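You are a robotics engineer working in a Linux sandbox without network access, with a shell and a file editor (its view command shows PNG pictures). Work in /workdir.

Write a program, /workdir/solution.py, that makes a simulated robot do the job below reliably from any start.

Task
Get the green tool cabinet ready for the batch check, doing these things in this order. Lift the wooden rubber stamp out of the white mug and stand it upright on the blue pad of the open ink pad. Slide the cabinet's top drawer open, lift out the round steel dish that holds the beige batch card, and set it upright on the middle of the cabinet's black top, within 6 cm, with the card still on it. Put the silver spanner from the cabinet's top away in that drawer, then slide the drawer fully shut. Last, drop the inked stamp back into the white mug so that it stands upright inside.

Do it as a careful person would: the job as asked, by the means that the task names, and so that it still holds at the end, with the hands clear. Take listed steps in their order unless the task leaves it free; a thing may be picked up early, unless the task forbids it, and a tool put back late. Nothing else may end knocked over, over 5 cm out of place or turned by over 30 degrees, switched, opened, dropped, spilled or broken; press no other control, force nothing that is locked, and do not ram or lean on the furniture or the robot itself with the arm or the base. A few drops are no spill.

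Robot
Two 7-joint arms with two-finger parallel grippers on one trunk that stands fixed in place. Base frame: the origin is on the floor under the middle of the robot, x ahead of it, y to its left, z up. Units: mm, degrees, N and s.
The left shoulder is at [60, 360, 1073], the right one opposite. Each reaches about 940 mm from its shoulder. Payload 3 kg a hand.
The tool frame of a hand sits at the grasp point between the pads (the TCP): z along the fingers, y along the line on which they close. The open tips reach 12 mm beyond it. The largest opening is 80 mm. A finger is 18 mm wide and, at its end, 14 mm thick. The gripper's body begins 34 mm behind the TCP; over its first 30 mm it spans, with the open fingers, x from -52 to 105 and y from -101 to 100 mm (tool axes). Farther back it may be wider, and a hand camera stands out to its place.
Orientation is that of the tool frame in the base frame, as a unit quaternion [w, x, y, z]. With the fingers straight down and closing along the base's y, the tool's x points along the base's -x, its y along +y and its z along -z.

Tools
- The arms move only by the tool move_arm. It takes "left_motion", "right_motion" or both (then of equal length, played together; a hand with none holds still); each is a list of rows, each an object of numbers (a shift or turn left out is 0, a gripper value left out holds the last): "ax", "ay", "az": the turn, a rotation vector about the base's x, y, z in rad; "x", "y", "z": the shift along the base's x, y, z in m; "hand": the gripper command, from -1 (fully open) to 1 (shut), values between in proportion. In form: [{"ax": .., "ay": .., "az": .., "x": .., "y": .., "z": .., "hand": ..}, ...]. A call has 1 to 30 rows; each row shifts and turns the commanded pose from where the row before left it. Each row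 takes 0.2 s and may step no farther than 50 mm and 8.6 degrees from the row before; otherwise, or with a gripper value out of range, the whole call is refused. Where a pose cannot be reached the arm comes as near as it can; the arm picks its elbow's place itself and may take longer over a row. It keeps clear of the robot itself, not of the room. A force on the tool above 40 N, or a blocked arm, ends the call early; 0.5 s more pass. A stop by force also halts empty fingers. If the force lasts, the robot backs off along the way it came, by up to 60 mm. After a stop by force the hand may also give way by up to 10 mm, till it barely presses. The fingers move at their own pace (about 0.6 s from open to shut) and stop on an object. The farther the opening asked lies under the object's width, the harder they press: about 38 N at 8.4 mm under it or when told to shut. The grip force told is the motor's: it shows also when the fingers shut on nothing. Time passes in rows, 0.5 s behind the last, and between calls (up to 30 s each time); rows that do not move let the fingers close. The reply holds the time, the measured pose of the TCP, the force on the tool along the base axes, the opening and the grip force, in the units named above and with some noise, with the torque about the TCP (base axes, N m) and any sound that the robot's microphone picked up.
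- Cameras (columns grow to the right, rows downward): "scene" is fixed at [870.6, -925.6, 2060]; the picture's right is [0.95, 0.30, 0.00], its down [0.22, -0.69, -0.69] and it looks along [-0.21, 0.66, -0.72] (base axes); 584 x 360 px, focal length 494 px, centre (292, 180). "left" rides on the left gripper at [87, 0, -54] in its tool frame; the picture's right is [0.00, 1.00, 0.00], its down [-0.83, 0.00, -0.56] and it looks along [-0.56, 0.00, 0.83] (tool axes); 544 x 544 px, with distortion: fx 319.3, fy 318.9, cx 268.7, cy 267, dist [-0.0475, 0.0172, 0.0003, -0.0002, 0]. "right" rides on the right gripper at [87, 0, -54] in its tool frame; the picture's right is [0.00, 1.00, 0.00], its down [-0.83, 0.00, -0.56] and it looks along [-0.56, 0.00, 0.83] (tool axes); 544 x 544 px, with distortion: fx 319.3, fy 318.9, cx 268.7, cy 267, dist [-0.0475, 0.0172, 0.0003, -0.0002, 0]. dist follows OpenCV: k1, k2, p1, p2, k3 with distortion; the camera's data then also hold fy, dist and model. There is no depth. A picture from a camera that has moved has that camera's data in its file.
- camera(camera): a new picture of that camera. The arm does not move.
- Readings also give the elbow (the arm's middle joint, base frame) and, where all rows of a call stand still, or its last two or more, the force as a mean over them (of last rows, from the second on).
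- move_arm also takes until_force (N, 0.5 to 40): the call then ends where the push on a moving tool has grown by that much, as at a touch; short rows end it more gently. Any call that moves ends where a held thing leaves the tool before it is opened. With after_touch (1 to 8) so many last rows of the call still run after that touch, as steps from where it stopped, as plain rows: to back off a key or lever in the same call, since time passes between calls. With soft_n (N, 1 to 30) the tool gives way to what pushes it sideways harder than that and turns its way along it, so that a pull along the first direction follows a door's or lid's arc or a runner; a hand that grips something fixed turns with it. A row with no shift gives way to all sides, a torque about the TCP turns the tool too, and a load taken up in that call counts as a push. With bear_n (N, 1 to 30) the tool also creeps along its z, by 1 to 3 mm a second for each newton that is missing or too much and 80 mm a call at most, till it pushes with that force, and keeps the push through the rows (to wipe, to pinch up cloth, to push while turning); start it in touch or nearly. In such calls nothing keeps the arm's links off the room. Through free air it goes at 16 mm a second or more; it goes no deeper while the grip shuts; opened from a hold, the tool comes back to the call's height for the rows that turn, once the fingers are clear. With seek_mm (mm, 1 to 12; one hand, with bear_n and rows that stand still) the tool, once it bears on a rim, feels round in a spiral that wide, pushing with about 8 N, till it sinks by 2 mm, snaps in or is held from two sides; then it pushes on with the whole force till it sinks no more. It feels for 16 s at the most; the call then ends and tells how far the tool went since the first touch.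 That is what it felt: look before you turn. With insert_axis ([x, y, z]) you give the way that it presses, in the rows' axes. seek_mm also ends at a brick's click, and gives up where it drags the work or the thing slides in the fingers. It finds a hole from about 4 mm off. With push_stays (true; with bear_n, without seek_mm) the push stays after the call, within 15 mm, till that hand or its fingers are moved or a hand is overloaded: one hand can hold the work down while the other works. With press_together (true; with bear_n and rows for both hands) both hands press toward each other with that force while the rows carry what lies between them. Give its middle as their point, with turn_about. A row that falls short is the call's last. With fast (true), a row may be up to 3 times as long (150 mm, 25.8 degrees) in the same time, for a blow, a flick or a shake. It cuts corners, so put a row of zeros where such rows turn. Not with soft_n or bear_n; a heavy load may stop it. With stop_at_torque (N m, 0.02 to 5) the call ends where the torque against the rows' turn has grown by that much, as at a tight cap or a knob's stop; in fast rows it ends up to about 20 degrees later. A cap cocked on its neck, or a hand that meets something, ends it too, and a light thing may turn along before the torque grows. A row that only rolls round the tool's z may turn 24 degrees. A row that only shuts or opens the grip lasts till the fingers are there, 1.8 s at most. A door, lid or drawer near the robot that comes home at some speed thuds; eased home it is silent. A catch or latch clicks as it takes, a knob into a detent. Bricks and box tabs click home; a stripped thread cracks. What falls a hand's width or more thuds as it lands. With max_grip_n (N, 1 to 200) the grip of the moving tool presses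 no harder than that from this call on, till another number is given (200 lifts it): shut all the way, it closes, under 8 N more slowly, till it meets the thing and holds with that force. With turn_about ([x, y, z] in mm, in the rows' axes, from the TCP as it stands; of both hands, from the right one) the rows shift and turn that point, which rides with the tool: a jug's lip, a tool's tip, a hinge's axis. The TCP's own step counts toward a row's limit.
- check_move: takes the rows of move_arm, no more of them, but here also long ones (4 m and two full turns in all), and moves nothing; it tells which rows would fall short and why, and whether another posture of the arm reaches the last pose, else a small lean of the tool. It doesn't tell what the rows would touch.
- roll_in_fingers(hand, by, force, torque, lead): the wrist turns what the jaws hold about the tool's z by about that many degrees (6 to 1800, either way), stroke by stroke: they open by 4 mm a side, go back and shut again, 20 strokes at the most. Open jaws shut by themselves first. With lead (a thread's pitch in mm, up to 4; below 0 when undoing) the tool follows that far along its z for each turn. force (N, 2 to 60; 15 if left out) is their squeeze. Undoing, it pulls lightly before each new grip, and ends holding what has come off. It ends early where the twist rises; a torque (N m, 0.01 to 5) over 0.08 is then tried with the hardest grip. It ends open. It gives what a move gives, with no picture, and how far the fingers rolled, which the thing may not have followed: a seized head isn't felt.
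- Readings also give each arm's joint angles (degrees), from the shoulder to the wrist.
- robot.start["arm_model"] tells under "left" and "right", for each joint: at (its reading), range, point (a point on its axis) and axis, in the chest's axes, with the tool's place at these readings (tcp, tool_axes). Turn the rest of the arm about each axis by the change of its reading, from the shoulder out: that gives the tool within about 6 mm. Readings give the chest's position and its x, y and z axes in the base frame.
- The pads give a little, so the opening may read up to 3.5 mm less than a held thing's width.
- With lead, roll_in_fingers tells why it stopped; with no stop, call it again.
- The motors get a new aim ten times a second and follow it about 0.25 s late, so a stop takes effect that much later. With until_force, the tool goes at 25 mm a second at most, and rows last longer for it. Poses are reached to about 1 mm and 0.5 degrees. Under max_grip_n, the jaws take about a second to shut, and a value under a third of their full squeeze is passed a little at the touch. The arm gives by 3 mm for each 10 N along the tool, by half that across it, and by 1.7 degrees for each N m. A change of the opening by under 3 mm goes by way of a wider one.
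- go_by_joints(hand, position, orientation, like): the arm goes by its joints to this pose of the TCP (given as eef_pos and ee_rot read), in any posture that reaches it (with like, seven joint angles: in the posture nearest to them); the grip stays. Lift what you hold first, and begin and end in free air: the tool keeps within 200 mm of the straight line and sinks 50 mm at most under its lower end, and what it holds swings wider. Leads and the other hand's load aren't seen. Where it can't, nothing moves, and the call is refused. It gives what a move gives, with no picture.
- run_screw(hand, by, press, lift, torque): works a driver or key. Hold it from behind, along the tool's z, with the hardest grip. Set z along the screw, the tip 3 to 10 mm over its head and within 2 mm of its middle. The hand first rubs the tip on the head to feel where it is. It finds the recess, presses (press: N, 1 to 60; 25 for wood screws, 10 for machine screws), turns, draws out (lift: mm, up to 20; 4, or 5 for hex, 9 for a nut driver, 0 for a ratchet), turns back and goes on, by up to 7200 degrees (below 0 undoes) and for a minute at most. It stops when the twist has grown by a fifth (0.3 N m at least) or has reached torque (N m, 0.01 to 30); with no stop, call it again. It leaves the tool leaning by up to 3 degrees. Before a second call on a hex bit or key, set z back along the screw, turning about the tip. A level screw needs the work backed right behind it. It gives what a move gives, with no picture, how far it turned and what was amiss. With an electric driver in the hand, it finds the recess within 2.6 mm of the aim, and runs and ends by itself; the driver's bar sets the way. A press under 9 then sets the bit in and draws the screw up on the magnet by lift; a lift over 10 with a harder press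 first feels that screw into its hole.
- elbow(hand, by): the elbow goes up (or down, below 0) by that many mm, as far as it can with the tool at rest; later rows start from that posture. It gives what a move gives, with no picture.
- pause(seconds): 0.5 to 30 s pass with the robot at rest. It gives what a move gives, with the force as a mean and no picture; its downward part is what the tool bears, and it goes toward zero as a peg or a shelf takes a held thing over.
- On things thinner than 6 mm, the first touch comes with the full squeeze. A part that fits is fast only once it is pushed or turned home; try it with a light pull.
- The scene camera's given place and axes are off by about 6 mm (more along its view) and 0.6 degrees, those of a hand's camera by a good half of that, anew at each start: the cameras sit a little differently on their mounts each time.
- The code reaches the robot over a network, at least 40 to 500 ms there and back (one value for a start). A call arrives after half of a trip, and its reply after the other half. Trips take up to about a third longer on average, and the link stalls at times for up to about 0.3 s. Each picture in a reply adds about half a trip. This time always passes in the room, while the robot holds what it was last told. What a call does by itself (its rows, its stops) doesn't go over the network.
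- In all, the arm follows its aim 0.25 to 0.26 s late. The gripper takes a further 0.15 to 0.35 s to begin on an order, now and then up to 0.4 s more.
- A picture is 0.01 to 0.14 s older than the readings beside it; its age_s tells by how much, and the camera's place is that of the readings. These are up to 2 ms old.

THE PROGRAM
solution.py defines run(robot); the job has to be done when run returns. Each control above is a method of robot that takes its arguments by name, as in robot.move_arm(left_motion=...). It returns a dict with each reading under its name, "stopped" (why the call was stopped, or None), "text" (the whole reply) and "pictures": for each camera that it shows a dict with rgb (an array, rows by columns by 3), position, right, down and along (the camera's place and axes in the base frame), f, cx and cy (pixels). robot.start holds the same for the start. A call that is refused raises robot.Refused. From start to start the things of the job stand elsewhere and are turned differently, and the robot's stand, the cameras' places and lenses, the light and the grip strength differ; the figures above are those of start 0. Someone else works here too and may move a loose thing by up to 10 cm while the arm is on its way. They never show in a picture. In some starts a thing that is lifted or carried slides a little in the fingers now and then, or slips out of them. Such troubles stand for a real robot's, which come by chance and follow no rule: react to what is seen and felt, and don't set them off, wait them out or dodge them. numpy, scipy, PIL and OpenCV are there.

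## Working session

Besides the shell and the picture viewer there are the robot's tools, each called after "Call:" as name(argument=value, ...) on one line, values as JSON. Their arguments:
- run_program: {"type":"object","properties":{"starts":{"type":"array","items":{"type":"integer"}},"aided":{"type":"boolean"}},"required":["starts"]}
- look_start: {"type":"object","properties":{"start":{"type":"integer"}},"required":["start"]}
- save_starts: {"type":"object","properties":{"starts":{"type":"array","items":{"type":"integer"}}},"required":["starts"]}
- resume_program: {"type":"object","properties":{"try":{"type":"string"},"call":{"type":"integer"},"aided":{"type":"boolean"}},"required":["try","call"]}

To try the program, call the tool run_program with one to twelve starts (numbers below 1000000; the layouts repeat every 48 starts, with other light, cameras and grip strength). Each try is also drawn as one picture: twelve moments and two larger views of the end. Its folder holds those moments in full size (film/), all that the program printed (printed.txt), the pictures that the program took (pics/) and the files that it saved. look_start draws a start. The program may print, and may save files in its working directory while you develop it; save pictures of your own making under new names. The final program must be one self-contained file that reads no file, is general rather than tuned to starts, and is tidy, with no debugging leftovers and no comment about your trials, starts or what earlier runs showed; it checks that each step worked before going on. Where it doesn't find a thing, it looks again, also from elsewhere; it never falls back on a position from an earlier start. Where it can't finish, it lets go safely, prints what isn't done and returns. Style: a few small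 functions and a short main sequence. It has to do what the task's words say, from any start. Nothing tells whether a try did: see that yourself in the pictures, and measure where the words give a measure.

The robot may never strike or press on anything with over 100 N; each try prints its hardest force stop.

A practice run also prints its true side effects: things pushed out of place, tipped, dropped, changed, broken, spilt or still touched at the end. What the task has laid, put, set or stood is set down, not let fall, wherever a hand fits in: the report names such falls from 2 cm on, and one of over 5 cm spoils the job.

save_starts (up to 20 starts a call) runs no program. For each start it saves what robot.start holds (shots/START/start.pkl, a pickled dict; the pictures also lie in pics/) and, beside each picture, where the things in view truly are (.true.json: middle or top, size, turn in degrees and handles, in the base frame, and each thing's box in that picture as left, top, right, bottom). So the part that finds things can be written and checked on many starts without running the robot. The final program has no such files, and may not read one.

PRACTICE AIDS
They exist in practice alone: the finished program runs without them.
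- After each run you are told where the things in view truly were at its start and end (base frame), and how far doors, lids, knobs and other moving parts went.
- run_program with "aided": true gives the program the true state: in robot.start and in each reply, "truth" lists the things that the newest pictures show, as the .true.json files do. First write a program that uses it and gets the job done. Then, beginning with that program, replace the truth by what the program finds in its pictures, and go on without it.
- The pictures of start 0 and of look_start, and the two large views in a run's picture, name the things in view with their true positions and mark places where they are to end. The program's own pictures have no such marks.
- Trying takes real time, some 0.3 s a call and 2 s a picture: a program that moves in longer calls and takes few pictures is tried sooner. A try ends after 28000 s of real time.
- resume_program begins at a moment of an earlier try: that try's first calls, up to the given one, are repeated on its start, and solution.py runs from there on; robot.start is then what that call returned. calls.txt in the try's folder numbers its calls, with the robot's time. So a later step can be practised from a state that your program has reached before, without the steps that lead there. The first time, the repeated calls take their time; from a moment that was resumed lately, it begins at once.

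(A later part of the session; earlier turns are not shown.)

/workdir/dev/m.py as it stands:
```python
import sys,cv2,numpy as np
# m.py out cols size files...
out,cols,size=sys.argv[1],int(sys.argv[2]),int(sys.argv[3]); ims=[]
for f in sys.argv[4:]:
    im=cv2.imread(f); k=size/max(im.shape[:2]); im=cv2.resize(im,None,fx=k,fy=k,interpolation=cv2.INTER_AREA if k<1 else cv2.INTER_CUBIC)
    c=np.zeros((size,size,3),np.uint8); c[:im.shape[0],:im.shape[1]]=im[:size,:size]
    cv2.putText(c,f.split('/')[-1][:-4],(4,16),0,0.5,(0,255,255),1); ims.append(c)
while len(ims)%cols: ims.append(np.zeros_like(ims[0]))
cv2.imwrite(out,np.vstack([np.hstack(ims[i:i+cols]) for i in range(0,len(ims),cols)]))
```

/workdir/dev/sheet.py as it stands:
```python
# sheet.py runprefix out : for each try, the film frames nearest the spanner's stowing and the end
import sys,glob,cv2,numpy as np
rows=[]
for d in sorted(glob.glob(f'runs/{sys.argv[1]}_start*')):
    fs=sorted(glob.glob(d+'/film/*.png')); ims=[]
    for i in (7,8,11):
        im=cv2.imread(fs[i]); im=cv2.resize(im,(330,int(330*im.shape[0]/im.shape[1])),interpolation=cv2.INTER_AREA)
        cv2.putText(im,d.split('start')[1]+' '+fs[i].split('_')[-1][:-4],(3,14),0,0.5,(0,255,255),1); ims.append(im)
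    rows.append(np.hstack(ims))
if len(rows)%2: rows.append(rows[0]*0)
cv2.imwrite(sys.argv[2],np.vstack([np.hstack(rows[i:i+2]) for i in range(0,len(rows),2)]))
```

Call:
run_program(starts=[528,529,530,531,532,533,534,535,536,537,538,539])

```text
start 528: the program ran to its end; ended at 602 s after 236 calls; force stops 0; side effects: none; picture: runs/045_start528/film.png
truly, at the start (base frame, mm): rubber stamp middle [875.0, -45.0, 1003.0], turned 45.0 degrees; ink pad top [627.0, 349.0, 974.0], turned -160.0 degrees; top tool cabinet drawer middle [685.0, 49.0, 872.0], slid to 0.0 (shut 0.0, open 375.0); tool cabinet top top [755.0, 119.0, 960.0], turned -45.0 degrees; spanner middle [742.0, -94.0, 964.0], turned -62.0 degrees; enamel mug middle [885.0, -34.0, 1000.0], turned 45.0 degrees; ink pad middle [639.0, 316.0, 968.0], turned -160.0 degrees
truly, at the end (base frame, mm): rubber stamp middle [872.0, -44.0, 1003.0], turned -54.0 degrees; ink pad top [627.0, 349.0, 974.0], turned -159.0 degrees; top tool cabinet drawer middle [685.0, 49.0, 872.0], slid to -0.0 (shut 0.0, open 375.0); steel parts dish middle [755.0, 115.0, 977.0], turned 121.0 degrees; tool cabinet top top [755.0, 119.0, 960.0], turned -45.0 degrees; enamel mug middle [886.0, -32.0, 1000.0], turned 45.0 degrees
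truly, parts that move: top tool cabinet drawer slides from 0 (shut) to 375 (open) mm: 0 at the start, 0 to 367.4 on the way, -0 at the end; second tool cabinet drawer slides from 0 (shut) to 375 (open) mm: 0 at the start, 0 to 0 on the way, 0 at the end; third tool cabinet drawer slides from 0 (shut) to 375 (open) mm: 0 at the start, 0 to 0 on the way, 0 at the end; fourth tool cabinet drawer slides from 0 (shut) to 375 (open) mm: 0 at the start, 0 to 0 on the way, 0 at the end

start 529: the program ran to its end; ended at 374 s after 162 calls; force stops 0; side effects: none; picture: runs/045_start529/film.png
truly, at the start (base frame, mm): rubber stamp middle [790.0, -300.0, 1003.0], turned 0.0 degrees; ink pad top [916.0, 38.0, 974.0], turned -76.0 degrees; top tool cabinet drawer middle [719.0, -100.0, 872.0], slid to 0.0 (shut 0.0, open 375.0); tool cabinet top top [818.0, -100.0, 960.0], turned -90.0 degrees; spanner middle [723.0, 41.0, 964.0], turned -11.0 degrees; enamel mug middle [805.0, -300.0, 1000.0], turned 0.0 degrees
truly, at the end (base frame, mm): rubber stamp middle [789.0, -300.0, 1003.0], turned 0.0 degrees; ink pad top [916.0, 38.0, 974.0], turned -76.0 degrees; top tool cabinet drawer middle [719.0, -100.0, 872.0], slid to -0.0 (shut 0.0, open 375.0); steel parts dish middle [815.0, -99.0, 977.0], turned 40.0 degrees; tool cabinet top top [818.0, -100.0, 960.0], turned -90.0 degrees; enamel mug middle [805.0, -300.0, 1000.0], turned 0.0 degrees
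truly, parts that move: top tool cabinet drawer slides from 0 (shut) to 375 (open) mm: 0 at the start, 0 to 364.2 on the way, -0 at the end; second tool cabinet drawer slides from 0 (shut) to 375 (open) mm: 0 at the start, 0 to 0 on the way, 0 at the end; third tool cabinet drawer slides from 0 (shut) to 375 (open) mm: 0 at the start, 0 to 0 on the way, 0 at the end; fourth tool cabinet drawer slides from 0 (shut) to 375 (open) mm: 0 at the start, 0 to 0 on the way, 0 at the end

start 530: the program ran to its end; ended at 344 s after 162 calls; force stops 0; side effects: none; picture: runs/045_start530/film.png
truly, at the start (base frame, mm): rubber stamp middle [761.0, -200.0, 1003.0], turned 0.0 degrees; ink pad top [918.0, 220.0, 974.0], turned 60.0 degrees; top tool cabinet drawer middle [769.0, 0.0, 872.0], slid to 0.0 (shut 0.0, open 375.0); tool cabinet top top [868.0, 0.0, 960.0], turned -90.0 degrees; spanner middle [711.0, 13.0, 964.0], turned 127.0 degrees; enamel mug middle [776.0, -200.0, 1000.0], turned 0.0 degrees
truly, at the end (base frame, mm): rubber stamp middle [761.0, -199.0, 1003.0], turned -1.0 degrees; ink pad top [918.0, 220.0, 974.0], turned 60.0 degrees; top tool cabinet drawer middle [769.0, 0.0, 872.0], slid to -0.0 (shut 0.0, open 375.0); steel parts dish middle [868.0, 3.0, 977.0], turned 22.0 degrees; tool cabinet top top [868.0, 0.0, 960.0], turned -90.0 degrees; enamel mug middle [777.0, -200.0, 1000.0], turned 0.0 degrees; rubber mallet middle [420.0, -778.0, 929.0], turned 85.0 degrees
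truly, parts that move: top tool cabinet drawer slides from 0 (shut) to 375 (open) mm: 0 at the start, 0 to 364.1 on the way, -0 at the end; second tool cabinet drawer slides from 0 (shut) to 375 (open) mm: 0 at the start, 0 to 0 on the way, 0 at the end; third tool cabinet drawer slides from 0 (shut) to 375 (open) mm: 0 at the start, 0 to 0 on the way, 0 at the end; fourth tool cabinet drawer slides from 0 (shut) to 375 (open) mm: 0 at the start, 0 to 0 on the way, 0 at the end

start 531: the program ran to its end; ended at 243 s after 120 calls; force stops 0; side effects: none; picture: runs/045_start531/film.png
truly, at the start (base frame, mm): rubber stamp middle [808.0, -300.0, 1003.0], turned 0.0 degrees; ink pad top [717.0, 37.0, 974.0], turned 66.0 degrees; top tool cabinet drawer middle [719.0, -100.0, 872.0], slid to 0.0 (shut 0.0, open 375.0); tool cabinet top top [818.0, -100.0, 960.0], turned -90.0 degrees; spanner middle [723.0, -145.0, 964.0], turned 83.0 degrees; enamel mug middle [823.0, -300.0, 1000.0], turned 0.0 degrees; ink pad middle [684.0, 52.0, 968.0], turned 66.0 degrees
truly, at the end (base frame, mm): rubber stamp middle [807.0, -300.0, 1003.0], turned 0.0 degrees; ink pad top [717.0, 38.0, 974.0], turned 66.0 degrees; top tool cabinet drawer middle [719.0, -100.0, 872.0], slid to -0.0 (shut 0.0, open 375.0); steel parts dish middle [817.0, -99.0, 977.0], turned -118.0 degrees; tool cabinet top top [818.0, -100.0, 960.0], turned -90.0 degrees; spanner middle [780.0, -98.0, 856.0], turned 1.0 degrees; enamel mug middle [823.0, -300.0, 1000.0], turned 0.0 degrees
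truly, parts that move: top tool cabinet drawer slides from 0 (shut) to 375 (open) mm: 0 at the start, 0 to 364.5 on the way, -0 at the end; second tool cabinet drawer slides from 0 (shut) to 375 (open) mm: 0 at the start, 0 to 0 on the way, 0 at the end; third tool cabinet drawer slides from 0 (shut) to 375 (open) mm: 0 at the start, 0 to 0 on the way, 0 at the end; fourth tool cabinet drawer slides from 0 (shut) to 375 (open) mm: 0 at the start, 0 to 0 on the way, 0 at the end

start 532: the program ran to its end; ended at 273 s after 122 calls; force stops 0; side effects: none; picture: runs/045_start532/film.png
truly, at the start (base frame, mm): rubber stamp middle [703.0, -200.0, 1003.0], turned 0.0 degrees; ink pad top [846.0, 178.0, 974.0], turned 126.0 degrees; top tool cabinet drawer middle [719.0, 0.0, 872.0], slid to 0.0 (shut 0.0, open 375.0); tool cabinet top top [818.0, 0.0, 960.0], turned -90.0 degrees; spanner middle [687.0, -97.0, 964.0], turned -6.0 degrees; enamel mug middle [718.0, -200.0, 1000.0], turned 0.0 degrees; ink pad middle [817.0, 157.0, 968.0], turned 126.0 degrees
truly, at the end (base frame, mm): rubber stamp middle [702.0, -198.0, 1003.0], turned -57.0 degrees; top tool cabinet drawer middle [719.0, 0.0, 872.0], slid to -0.0 (shut 0.0, open 375.0); steel parts dish middle [816.0, 0.0, 977.0], turned 161.0 degrees; tool cabinet top top [818.0, 0.0, 960.0], turned -90.0 degrees; enamel mug middle [719.0, -200.0, 1000.0], turned 0.0 degrees
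truly, parts that move: top tool cabinet drawer slides from 0 (shut) to 375 (open) mm: 0 at the start, 0 to 366.5 on the way, -0 at the end; second tool cabinet drawer slides from 0 (shut) to 375 (open) mm: 0 at the start, 0 to 0 on the way, 0 at the end; third tool cabinet drawer slides from 0 (shut) to 375 (open) mm: 0 at the start, 0 to 0 on the way, 0 at the end; fourth tool cabinet drawer slides from 0 (shut) to 375 (open) mm: 0 at the start, 0 to 0 on the way, 0 at the end

start 533: the program ran to its end; ended at 473 s after 224 calls; force stops 0; side effects: none; picture: runs/045_start533/film.png
truly, at the start (base frame, mm): rubber stamp middle [786.0, -200.0, 1003.0], turned 0.0 degrees; ink pad top [811.0, 241.0, 974.0], turned -180.0 degrees; top tool cabinet drawer middle [719.0, 0.0, 872.0], slid to 0.0 (shut 0.0, open 375.0); tool cabinet top top [818.0, 0.0, 960.0], turned -90.0 degrees; spanner middle [656.0, -120.0, 964.0], turned -101.0 degrees; enamel mug middle [801.0, -200.0, 1000.0], turned 0.0 degrees
truly, at the end (base frame, mm): rubber stamp middle [786.0, -199.0, 1003.0], turned 0.0 degrees; ink pad top [811.0, 241.0, 974.0], turned -180.0 degrees; top tool cabinet drawer middle [719.0, 0.0, 872.0], slid to -0.0 (shut 0.0, open 375.0); steel parts dish middle [817.0, -2.0, 977.0], turned -180.0 degrees; tool cabinet top top [818.0, 0.0, 960.0], turned -90.0 degrees; enamel mug middle [801.0, -200.0, 1000.0], turned 0.0 degrees
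truly, parts that move: top tool cabinet drawer slides from 0 (shut) to 375 (open) mm: 0 at the start, 0 to 362.8 on the way, -0 at the end; second tool cabinet drawer slides from 0 (shut) to 375 (open) mm: 0 at the start, 0 to 0 on the way, 0 at the end; third tool cabinet drawer slides from 0 (shut) to 375 (open) mm: 0 at the start, 0 to 0 on the way, 0 at the end; fourth tool cabinet drawer slides from 0 (shut) to 375 (open) mm: 0 at the start, 0 to 0 on the way, 0 at the end

start 534: the program ran to its end; ended at 260 s after 121 calls; force stops 0; side effects: none; picture: runs/045_start534/film.png
truly, at the start (base frame, mm): rubber stamp middle [800.0, -250.0, 1003.0], turned 0.0 degrees; ink pad top [726.0, 115.0, 974.0], turned -111.0 degrees; top tool cabinet drawer middle [719.0, -50.0, 872.0], slid to 0.0 (shut 0.0, open 375.0); tool cabinet top top [818.0, -50.0, 960.0], turned -90.0 degrees; spanner middle [642.0, -77.0, 964.0], turned -110.0 degrees; enamel mug middle [815.0, -250.0, 1000.0], turned 0.0 degrees; ink pad middle [760.0, 102.0, 968.0], turned -111.0 degrees
truly, at the end (base frame, mm): rubber stamp middle [799.0, -250.0, 1003.0], turned 0.0 degrees; ink pad top [726.0, 115.0, 974.0], turned -111.0 degrees; top tool cabinet drawer middle [719.0, -50.0, 872.0], slid to -0.0 (shut 0.0, open 375.0); steel parts dish middle [816.0, -49.0, 977.0], turned -161.0 degrees; tool cabinet top top [818.0, -50.0, 960.0], turned -90.0 degrees; spanner middle [777.0, -49.0, 856.0], turned 1.0 degrees; enamel mug middle [815.0, -250.0, 1000.0], turned 0.0 degrees
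truly, parts that move: top tool cabinet drawer slides from 0 (shut) to 375 (open) mm: 0 at the start, 0 to 364.2 on the way, -0 at the end; second tool cabinet drawer slides from 0 (shut) to 375 (open) mm: 0 at the start, 0 to 0 on the way, 0 at the end; third tool cabinet drawer slides from 0 (shut) to 375 (open) mm: 0 at the start, 0 to 0 on the way, 0 at the end; fourth tool cabinet drawer slides from 0 (shut) to 375 (open) mm: 0 at the start, 0 to 0 on the way, 0 at the end

start 535: the program ran to its end; ended at 340 s after 159 calls; force stops 0; side effects: none; picture: runs/045_start535/film.png
truly, at the start (base frame, mm): rubber stamp middle [850.0, -68.0, 1003.0], turned 0.0 degrees; ink pad top [880.0, 235.0, 974.0], turned -24.0 degrees; top tool cabinet drawer middle [819.0, 50.0, 872.0], slid to 0.0 (shut 0.0, open 375.0); tool cabinet top top [918.0, 50.0, 960.0], turned -90.0 degrees; spanner middle [748.0, 164.0, 964.0], turned 78.0 degrees; enamel mug middle [865.0, -68.0, 1000.0], turned 0.0 degrees
truly, at the end (base frame, mm): rubber stamp middle [847.0, -70.0, 1003.0], turned -76.0 degrees; ink pad top [880.0, 235.0, 974.0], turned -24.0 degrees; top tool cabinet drawer middle [819.0, 50.0, 872.0], slid to -0.0 (shut 0.0, open 375.0); steel parts dish middle [919.0, 51.0, 977.0], turned 2.0 degrees; tool cabinet top top [918.0, 50.0, 960.0], turned -90.0 degrees; enamel mug middle [865.0, -69.0, 1000.0], turned 0.0 degrees; rubber mallet middle [470.0, -728.0, 929.0], turned 85.0 degrees
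truly, parts that move: top tool cabinet drawer slides from 0 (shut) to 375 (open) mm: 0 at the start, 0 to 363.9 on the way, -0 at the end; second tool cabinet drawer slides from 0 (shut) to 375 (open) mm: 0 at the start, 0 to 0 on the way, 0 at the end; third tool cabinet drawer slides from 0 (shut) to 375 (open) mm: 0 at the start, 0 to 0 on the way, 0 at the end; fourth tool cabinet drawer slides from 0 (shut) to 375 (open) mm: 0 at the start, 0 to 0 on the way, 0 at the end

start 536: the program ran to its end; ended at 399 s after 156 calls; force stops 0; side effects: none; picture: runs/045_start536/film.png
truly, at the start (base frame, mm): rubber stamp middle [750.0, -278.0, 1003.0], turned 0.0 degrees; ink pad top [716.0, 117.0, 974.0], turned 90.0 degrees; top tool cabinet drawer middle [719.0, -50.0, 872.0], slid to 0.0 (shut 0.0, open 375.0); tool cabinet top top [818.0, -50.0, 960.0], turned -90.0 degrees; spanner middle [625.0, -89.0, 964.0], turned 87.0 degrees; enamel mug middle [765.0, -278.0, 1000.0], turned 0.0 degrees; ink pad middle [680.0, 117.0, 968.0], turned 90.0 degrees
truly, at the end (base frame, mm): rubber stamp middle [748.0, -277.0, 1003.0], turned -150.0 degrees; top tool cabinet drawer middle [719.0, -50.0, 872.0], slid to -0.0 (shut 0.0, open 375.0); spanner middle [784.0, -51.0, 856.0], turned 1.0 degrees; enamel mug middle [765.0, -278.0, 1000.0], turned 0.0 degrees
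truly, parts that move: top tool cabinet drawer slides from 0 (shut) to 375 (open) mm: 0 at the start, 0 to 368.7 on the way, -0 at the end; second tool cabinet drawer slides from 0 (shut) to 375 (open) mm: 0 at the start, 0 to 0 on the way, 0 at the end; third tool cabinet drawer slides from 0 (shut) to 375 (open) mm: 0 at the start, 0 to 0 on the way, 0 at the end; fourth tool cabinet drawer slides from 0 (shut) to 375 (open) mm: 0 at the start, 0 to 0 on the way, 0 at the end

start 537: the program ran to its end; ended at 459 s after 195 calls; force stops 0; side effects: none; picture: runs/045_start537/film.png
truly, at the start (base frame, mm): rubber stamp middle [850.0, -192.0, 1003.0], turned 0.0 degrees; ink pad top [831.0, 191.0, 974.0], turned 88.0 degrees; top tool cabinet drawer middle [819.0, 50.0, 872.0], slid to 0.0 (shut 0.0, open 375.0); tool cabinet top top [918.0, 50.0, 960.0], turned -90.0 degrees; spanner middle [738.0, -10.0, 964.0], turned 70.0 degrees; enamel mug middle [865.0, -192.0, 1000.0], turned 0.0 degrees; ink pad middle [795.0, 192.0, 968.0], turned 88.0 degrees
truly, at the end (base frame, mm): rubber stamp middle [856.0, -190.0, 1003.0], turned 45.0 degrees; ink pad top [831.0, 191.0, 974.0], turned 88.0 degrees; top tool cabinet drawer middle [819.0, 50.0, 872.0], slid to -0.0 (shut 0.0, open 375.0); steel parts dish middle [900.0, 50.0, 977.0], turned 145.0 degrees; tool cabinet top top [918.0, 50.0, 960.0], turned -90.0 degrees; enamel mug middle [868.0, -190.0, 1000.0], turned 0.0 degrees; rubber mallet middle [470.0, -728.0, 929.0], turned 85.0 degrees
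truly, parts that move: top tool cabinet drawer slides from 0 (shut) to 375 (open) mm: 0 at the start, 0 to 366 on the way, -0 at the end; second tool cabinet drawer slides from 0 (shut) to 375 (open) mm: 0 at the start, 0 to 0 on the way, 0 at the end; third tool cabinet drawer slides from 0 (shut) to 375 (open) mm: 0 at the start, 0 to 0 on the way, 0 at the end; fourth tool cabinet drawer slides from 0 (shut) to 375 (open) mm: 0 at the start, 0 to 0 on the way, 0 at the end

start 538: the program ran to its end; ended at 280 s after 137 calls; force stops 0; side effects: none; picture: runs/045_start538/film.png
truly, at the start (base frame, mm): rubber stamp middle [717.0, 414.0, 1003.0], turned 45.0 degrees; ink pad top [433.0, 681.0, 974.0], turned -144.0 degrees; top tool cabinet drawer middle [579.0, 509.0, 872.0], slid to 0.0 (shut 0.0, open 375.0); tool cabinet top top [649.0, 578.0, 960.0], turned -45.0 degrees; spanner middle [529.0, 438.0, 964.0], turned 134.0 degrees; enamel mug middle [728.0, 425.0, 1000.0], turned 45.0 degrees; ink pad middle [454.0, 652.0, 968.0], turned -144.0 degrees
truly, at the end (base frame, mm): rubber stamp middle [716.0, 415.0, 1003.0], turned 45.0 degrees; ink pad top [433.0, 682.0, 974.0], turned -144.0 degrees; top tool cabinet drawer middle [579.0, 509.0, 872.0], slid to -0.0 (shut 0.0, open 375.0); steel parts dish middle [647.0, 577.0, 977.0], turned -133.0 degrees; tool cabinet top top [649.0, 578.0, 960.0], turned -45.0 degrees; enamel mug middle [728.0, 425.0, 1000.0], turned 45.0 degrees; ink pad middle [454.0, 652.0, 968.0], turned -144.0 degrees; batch card middle [647.0, 578.0, 974.0], turned -133.0 degrees; green sole unit middle [458.0, -670.0, 921.0], turned 135.0 degrees
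truly, parts that move: top tool cabinet drawer slides from 0 (shut) to 375 (open) mm: 0 at the start, 0 to 218.1 on the way, -0 at the end; second tool cabinet drawer slides from 0 (shut) to 375 (open) mm: 0 at the start, 0 to 0 on the way, 0 at the end; third tool cabinet drawer slides from 0 (shut) to 375 (open) mm: 0 at the start, 0 to 0 on the way, 0 at the end; fourth tool cabinet drawer slides from 0 (shut) to 375 (open) mm: 0 at the start, 0 to 0 on the way, 0 at the end

start 539: the program ran to its end; ended at 341 s after 166 calls; force stops 0; side effects: none; picture: runs/045_start539/film.png
truly, at the start (base frame, mm): rubber stamp middle [750.0, -190.0, 1003.0], turned 0.0 degrees; ink pad top [977.0, 207.0, 974.0], turned 168.0 degrees; top tool cabinet drawer middle [719.0, -50.0, 872.0], slid to 0.0 (shut 0.0, open 375.0); tool cabinet top top [818.0, -50.0, 960.0], turned -90.0 degrees; spanner middle [709.0, 108.0, 964.0], turned -84.0 degrees; enamel mug middle [765.0, -190.0, 1000.0], turned 0.0 degrees
truly, at the end (base frame, mm): rubber stamp middle [749.0, -190.0, 1003.0], turned -1.0 degrees; ink pad top [977.0, 207.0, 974.0], turned 168.0 degrees; top tool cabinet drawer middle [719.0, -50.0, 872.0], slid to -0.0 (shut 0.0, open 375.0); steel parts dish middle [814.0, -45.0, 977.0], turned -118.0 degrees; tool cabinet top top [818.0, -50.0, 960.0], turned -90.0 degrees; enamel mug middle [765.0, -190.0, 1000.0], turned 0.0 degrees
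truly, parts that move: top tool cabinet drawer slides from 0 (shut) to 375 (open) mm: 0 at the start, 0 to 364.8 on the way, -0 at the end; second tool cabinet drawer slides from 0 (shut) to 375 (open) mm: 0 at the start, 0 to 0 on the way, 0 at the end; third tool cabinet drawer slides from 0 (shut) to 375 (open) mm: 0 at the start, 0 to 0 on the way, 0 at the end; fourth tool cabinet drawer slides from 0 (shut) to 375 (open) mm: 0 at the start, 0 to 0 on the way, 0 at the end
```

```bash
cd /workdir; for d in runs/045_*; do echo "$d: $(cat $d/printed.txt | tr '\n' '|' | cut -c1-300)"; done; python dev/sheet.py 045 /tmp/s045.png; ls runs/045_start536 runs/045_start536/film
```

```text
runs/045_start528: 
runs/045_start529: 
runs/045_start530: 
runs/045_start531: 
runs/045_start532: 
runs/045_start533: 
runs/045_start534: 
runs/045_start535: 
runs/045_start536: 
runs/045_start537: 
runs/045_start538: 
runs/045_start539: 
runs/045_start536:
calls.txt
film
film.png
pics
printed.txt
solution.py

runs/045_start536/film:
00_0s.png
01_18s.png
02_44s.png
03_62s.png
04_90s.png
05_117s.png
06_151s.png
07_180s.png
08_229s.png
09_272s.png
10_344s.png
11_399s.png
```

View /tmp/s045.png

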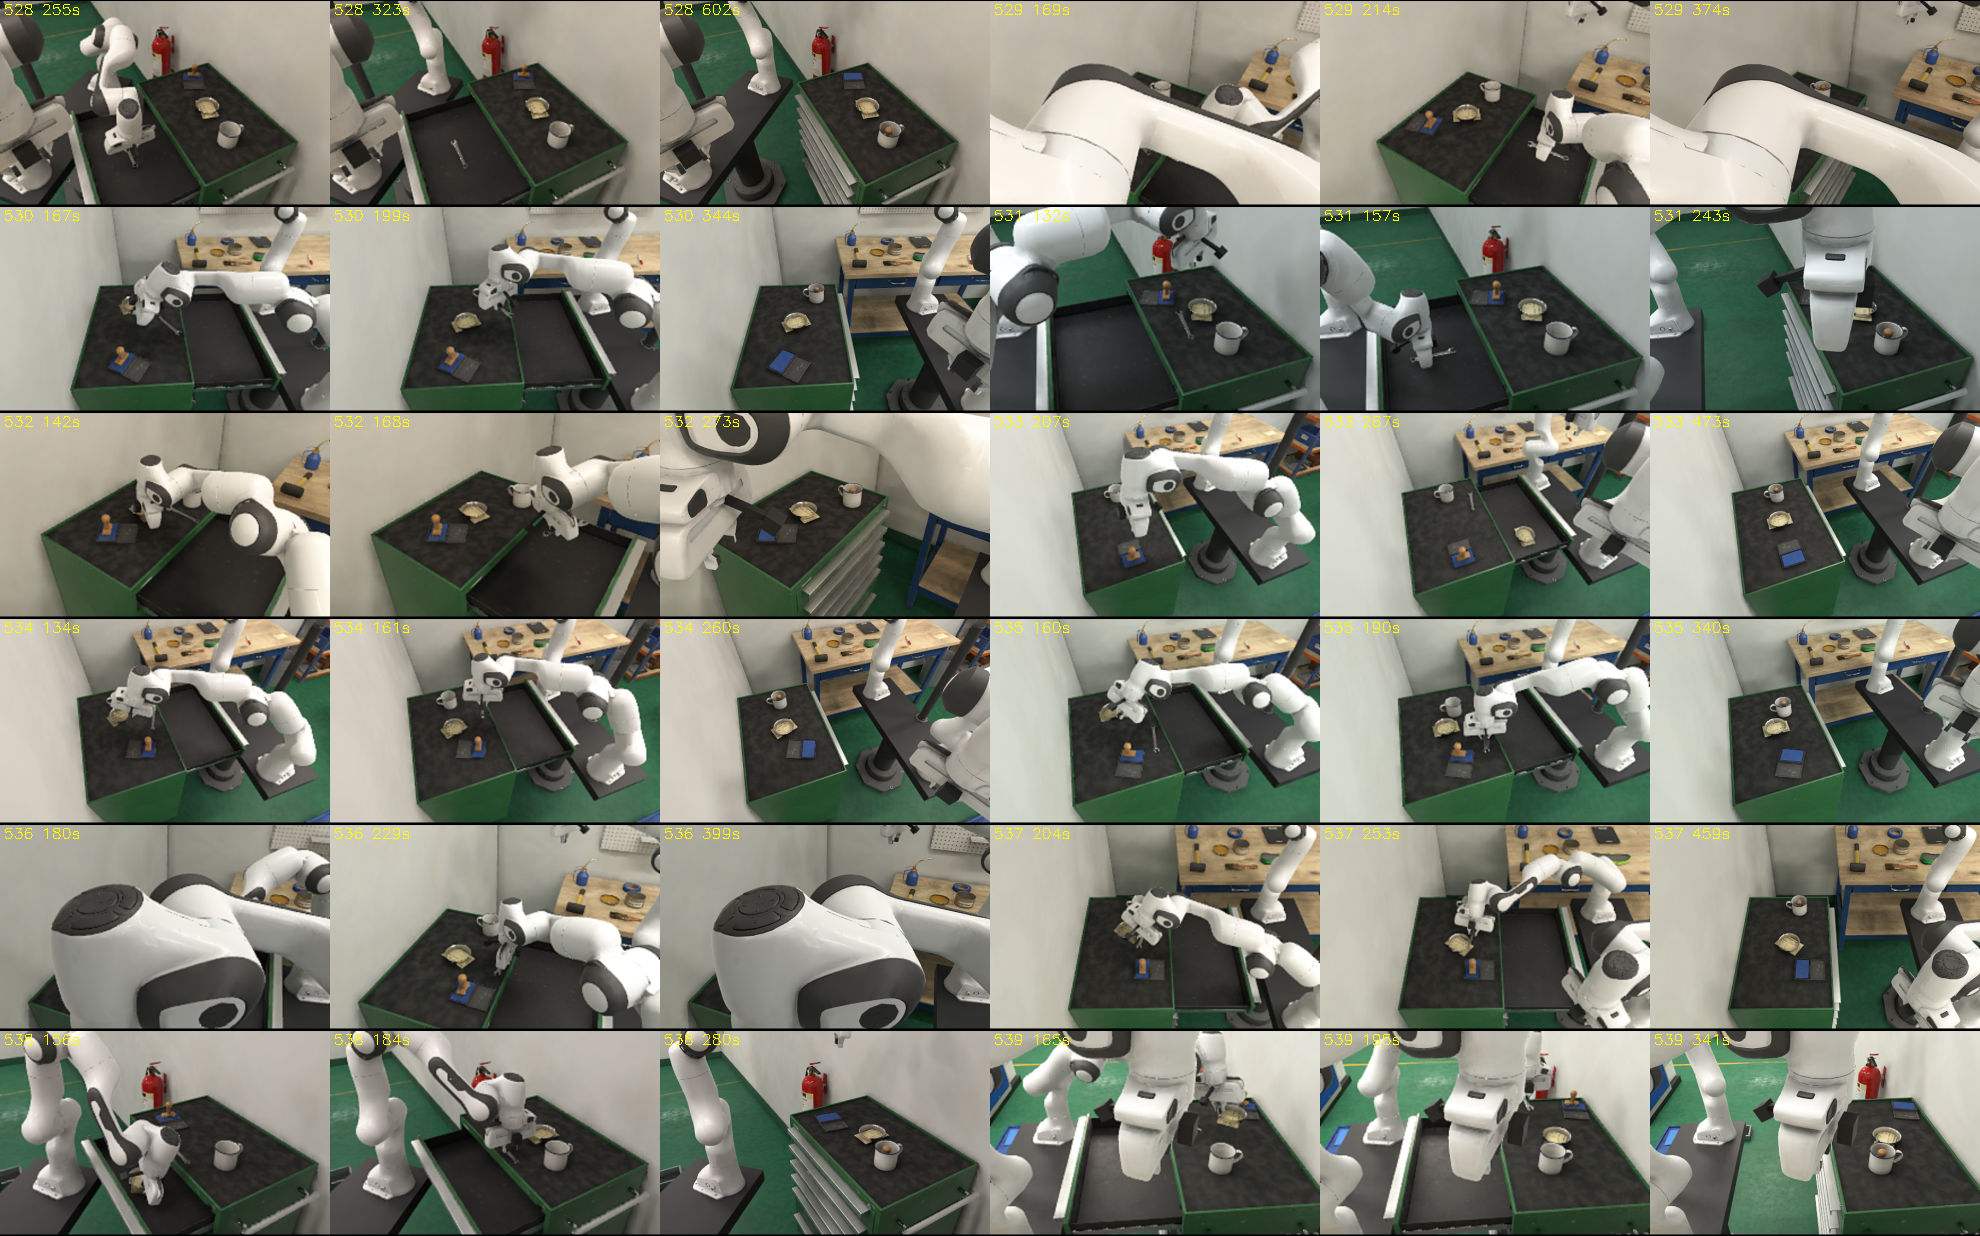

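View /workdir/runs/045_start536/film.png

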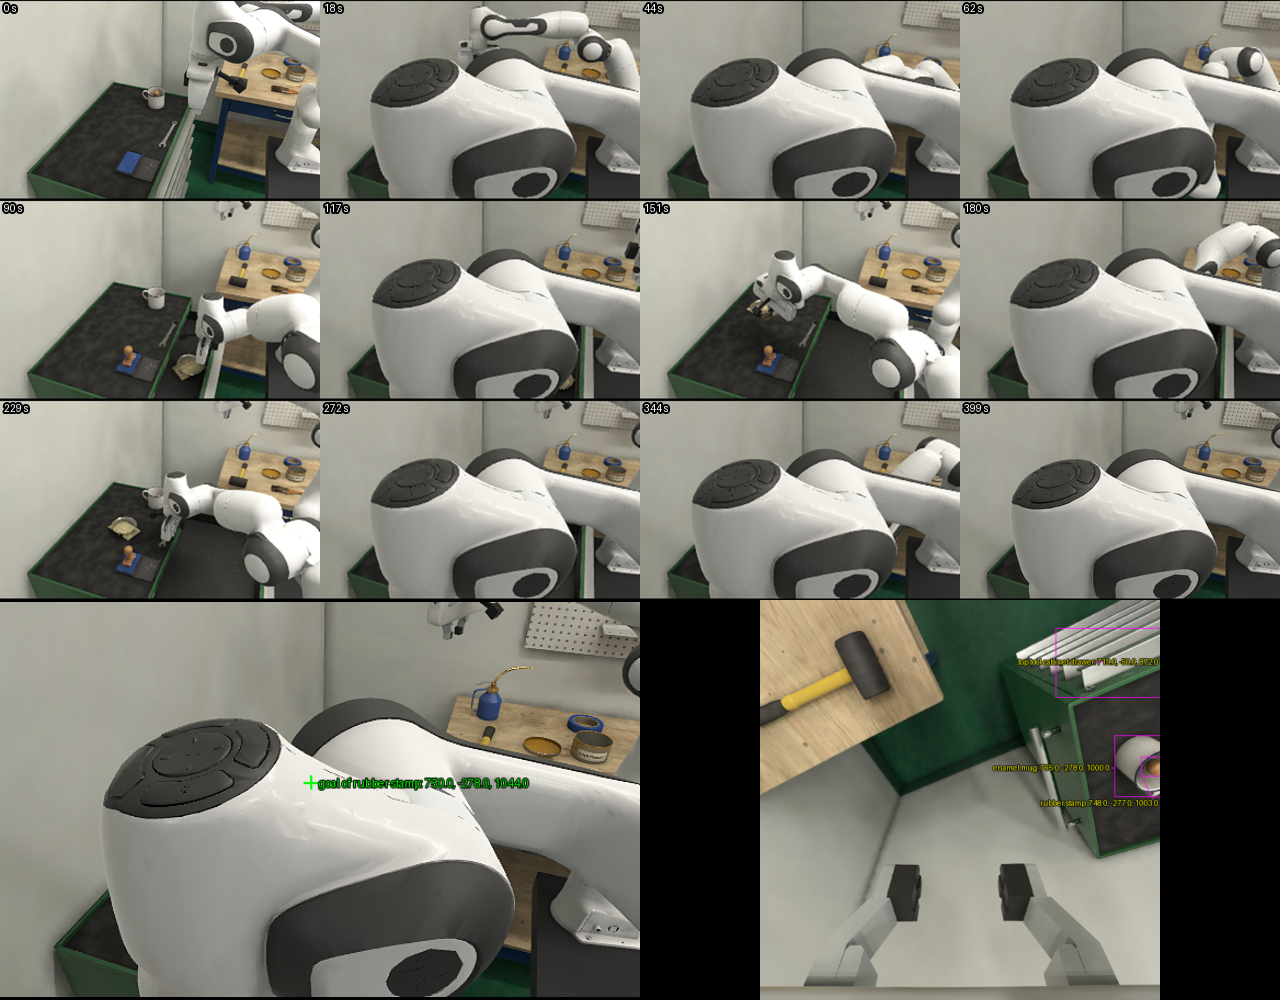

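```bash
cd /workdir && ls runs/045_start536/pics/*.png | tail -8; python dev/m.py /tmp/m536.png 4 400 $(ls runs/045_start536/pics/*.png | tail -8)
```

```text
runs/045_start536/pics/153_left.png
runs/045_start536/pics/168_right.png
runs/045_start536/pics/172_right.png
runs/045_start536/pics/178_right.png
runs/045_start536/pics/180_right.png
runs/045_start536/pics/182_right.png
runs/045_start536/pics/189_right.png
runs/045_start536/pics/192_right.png
```

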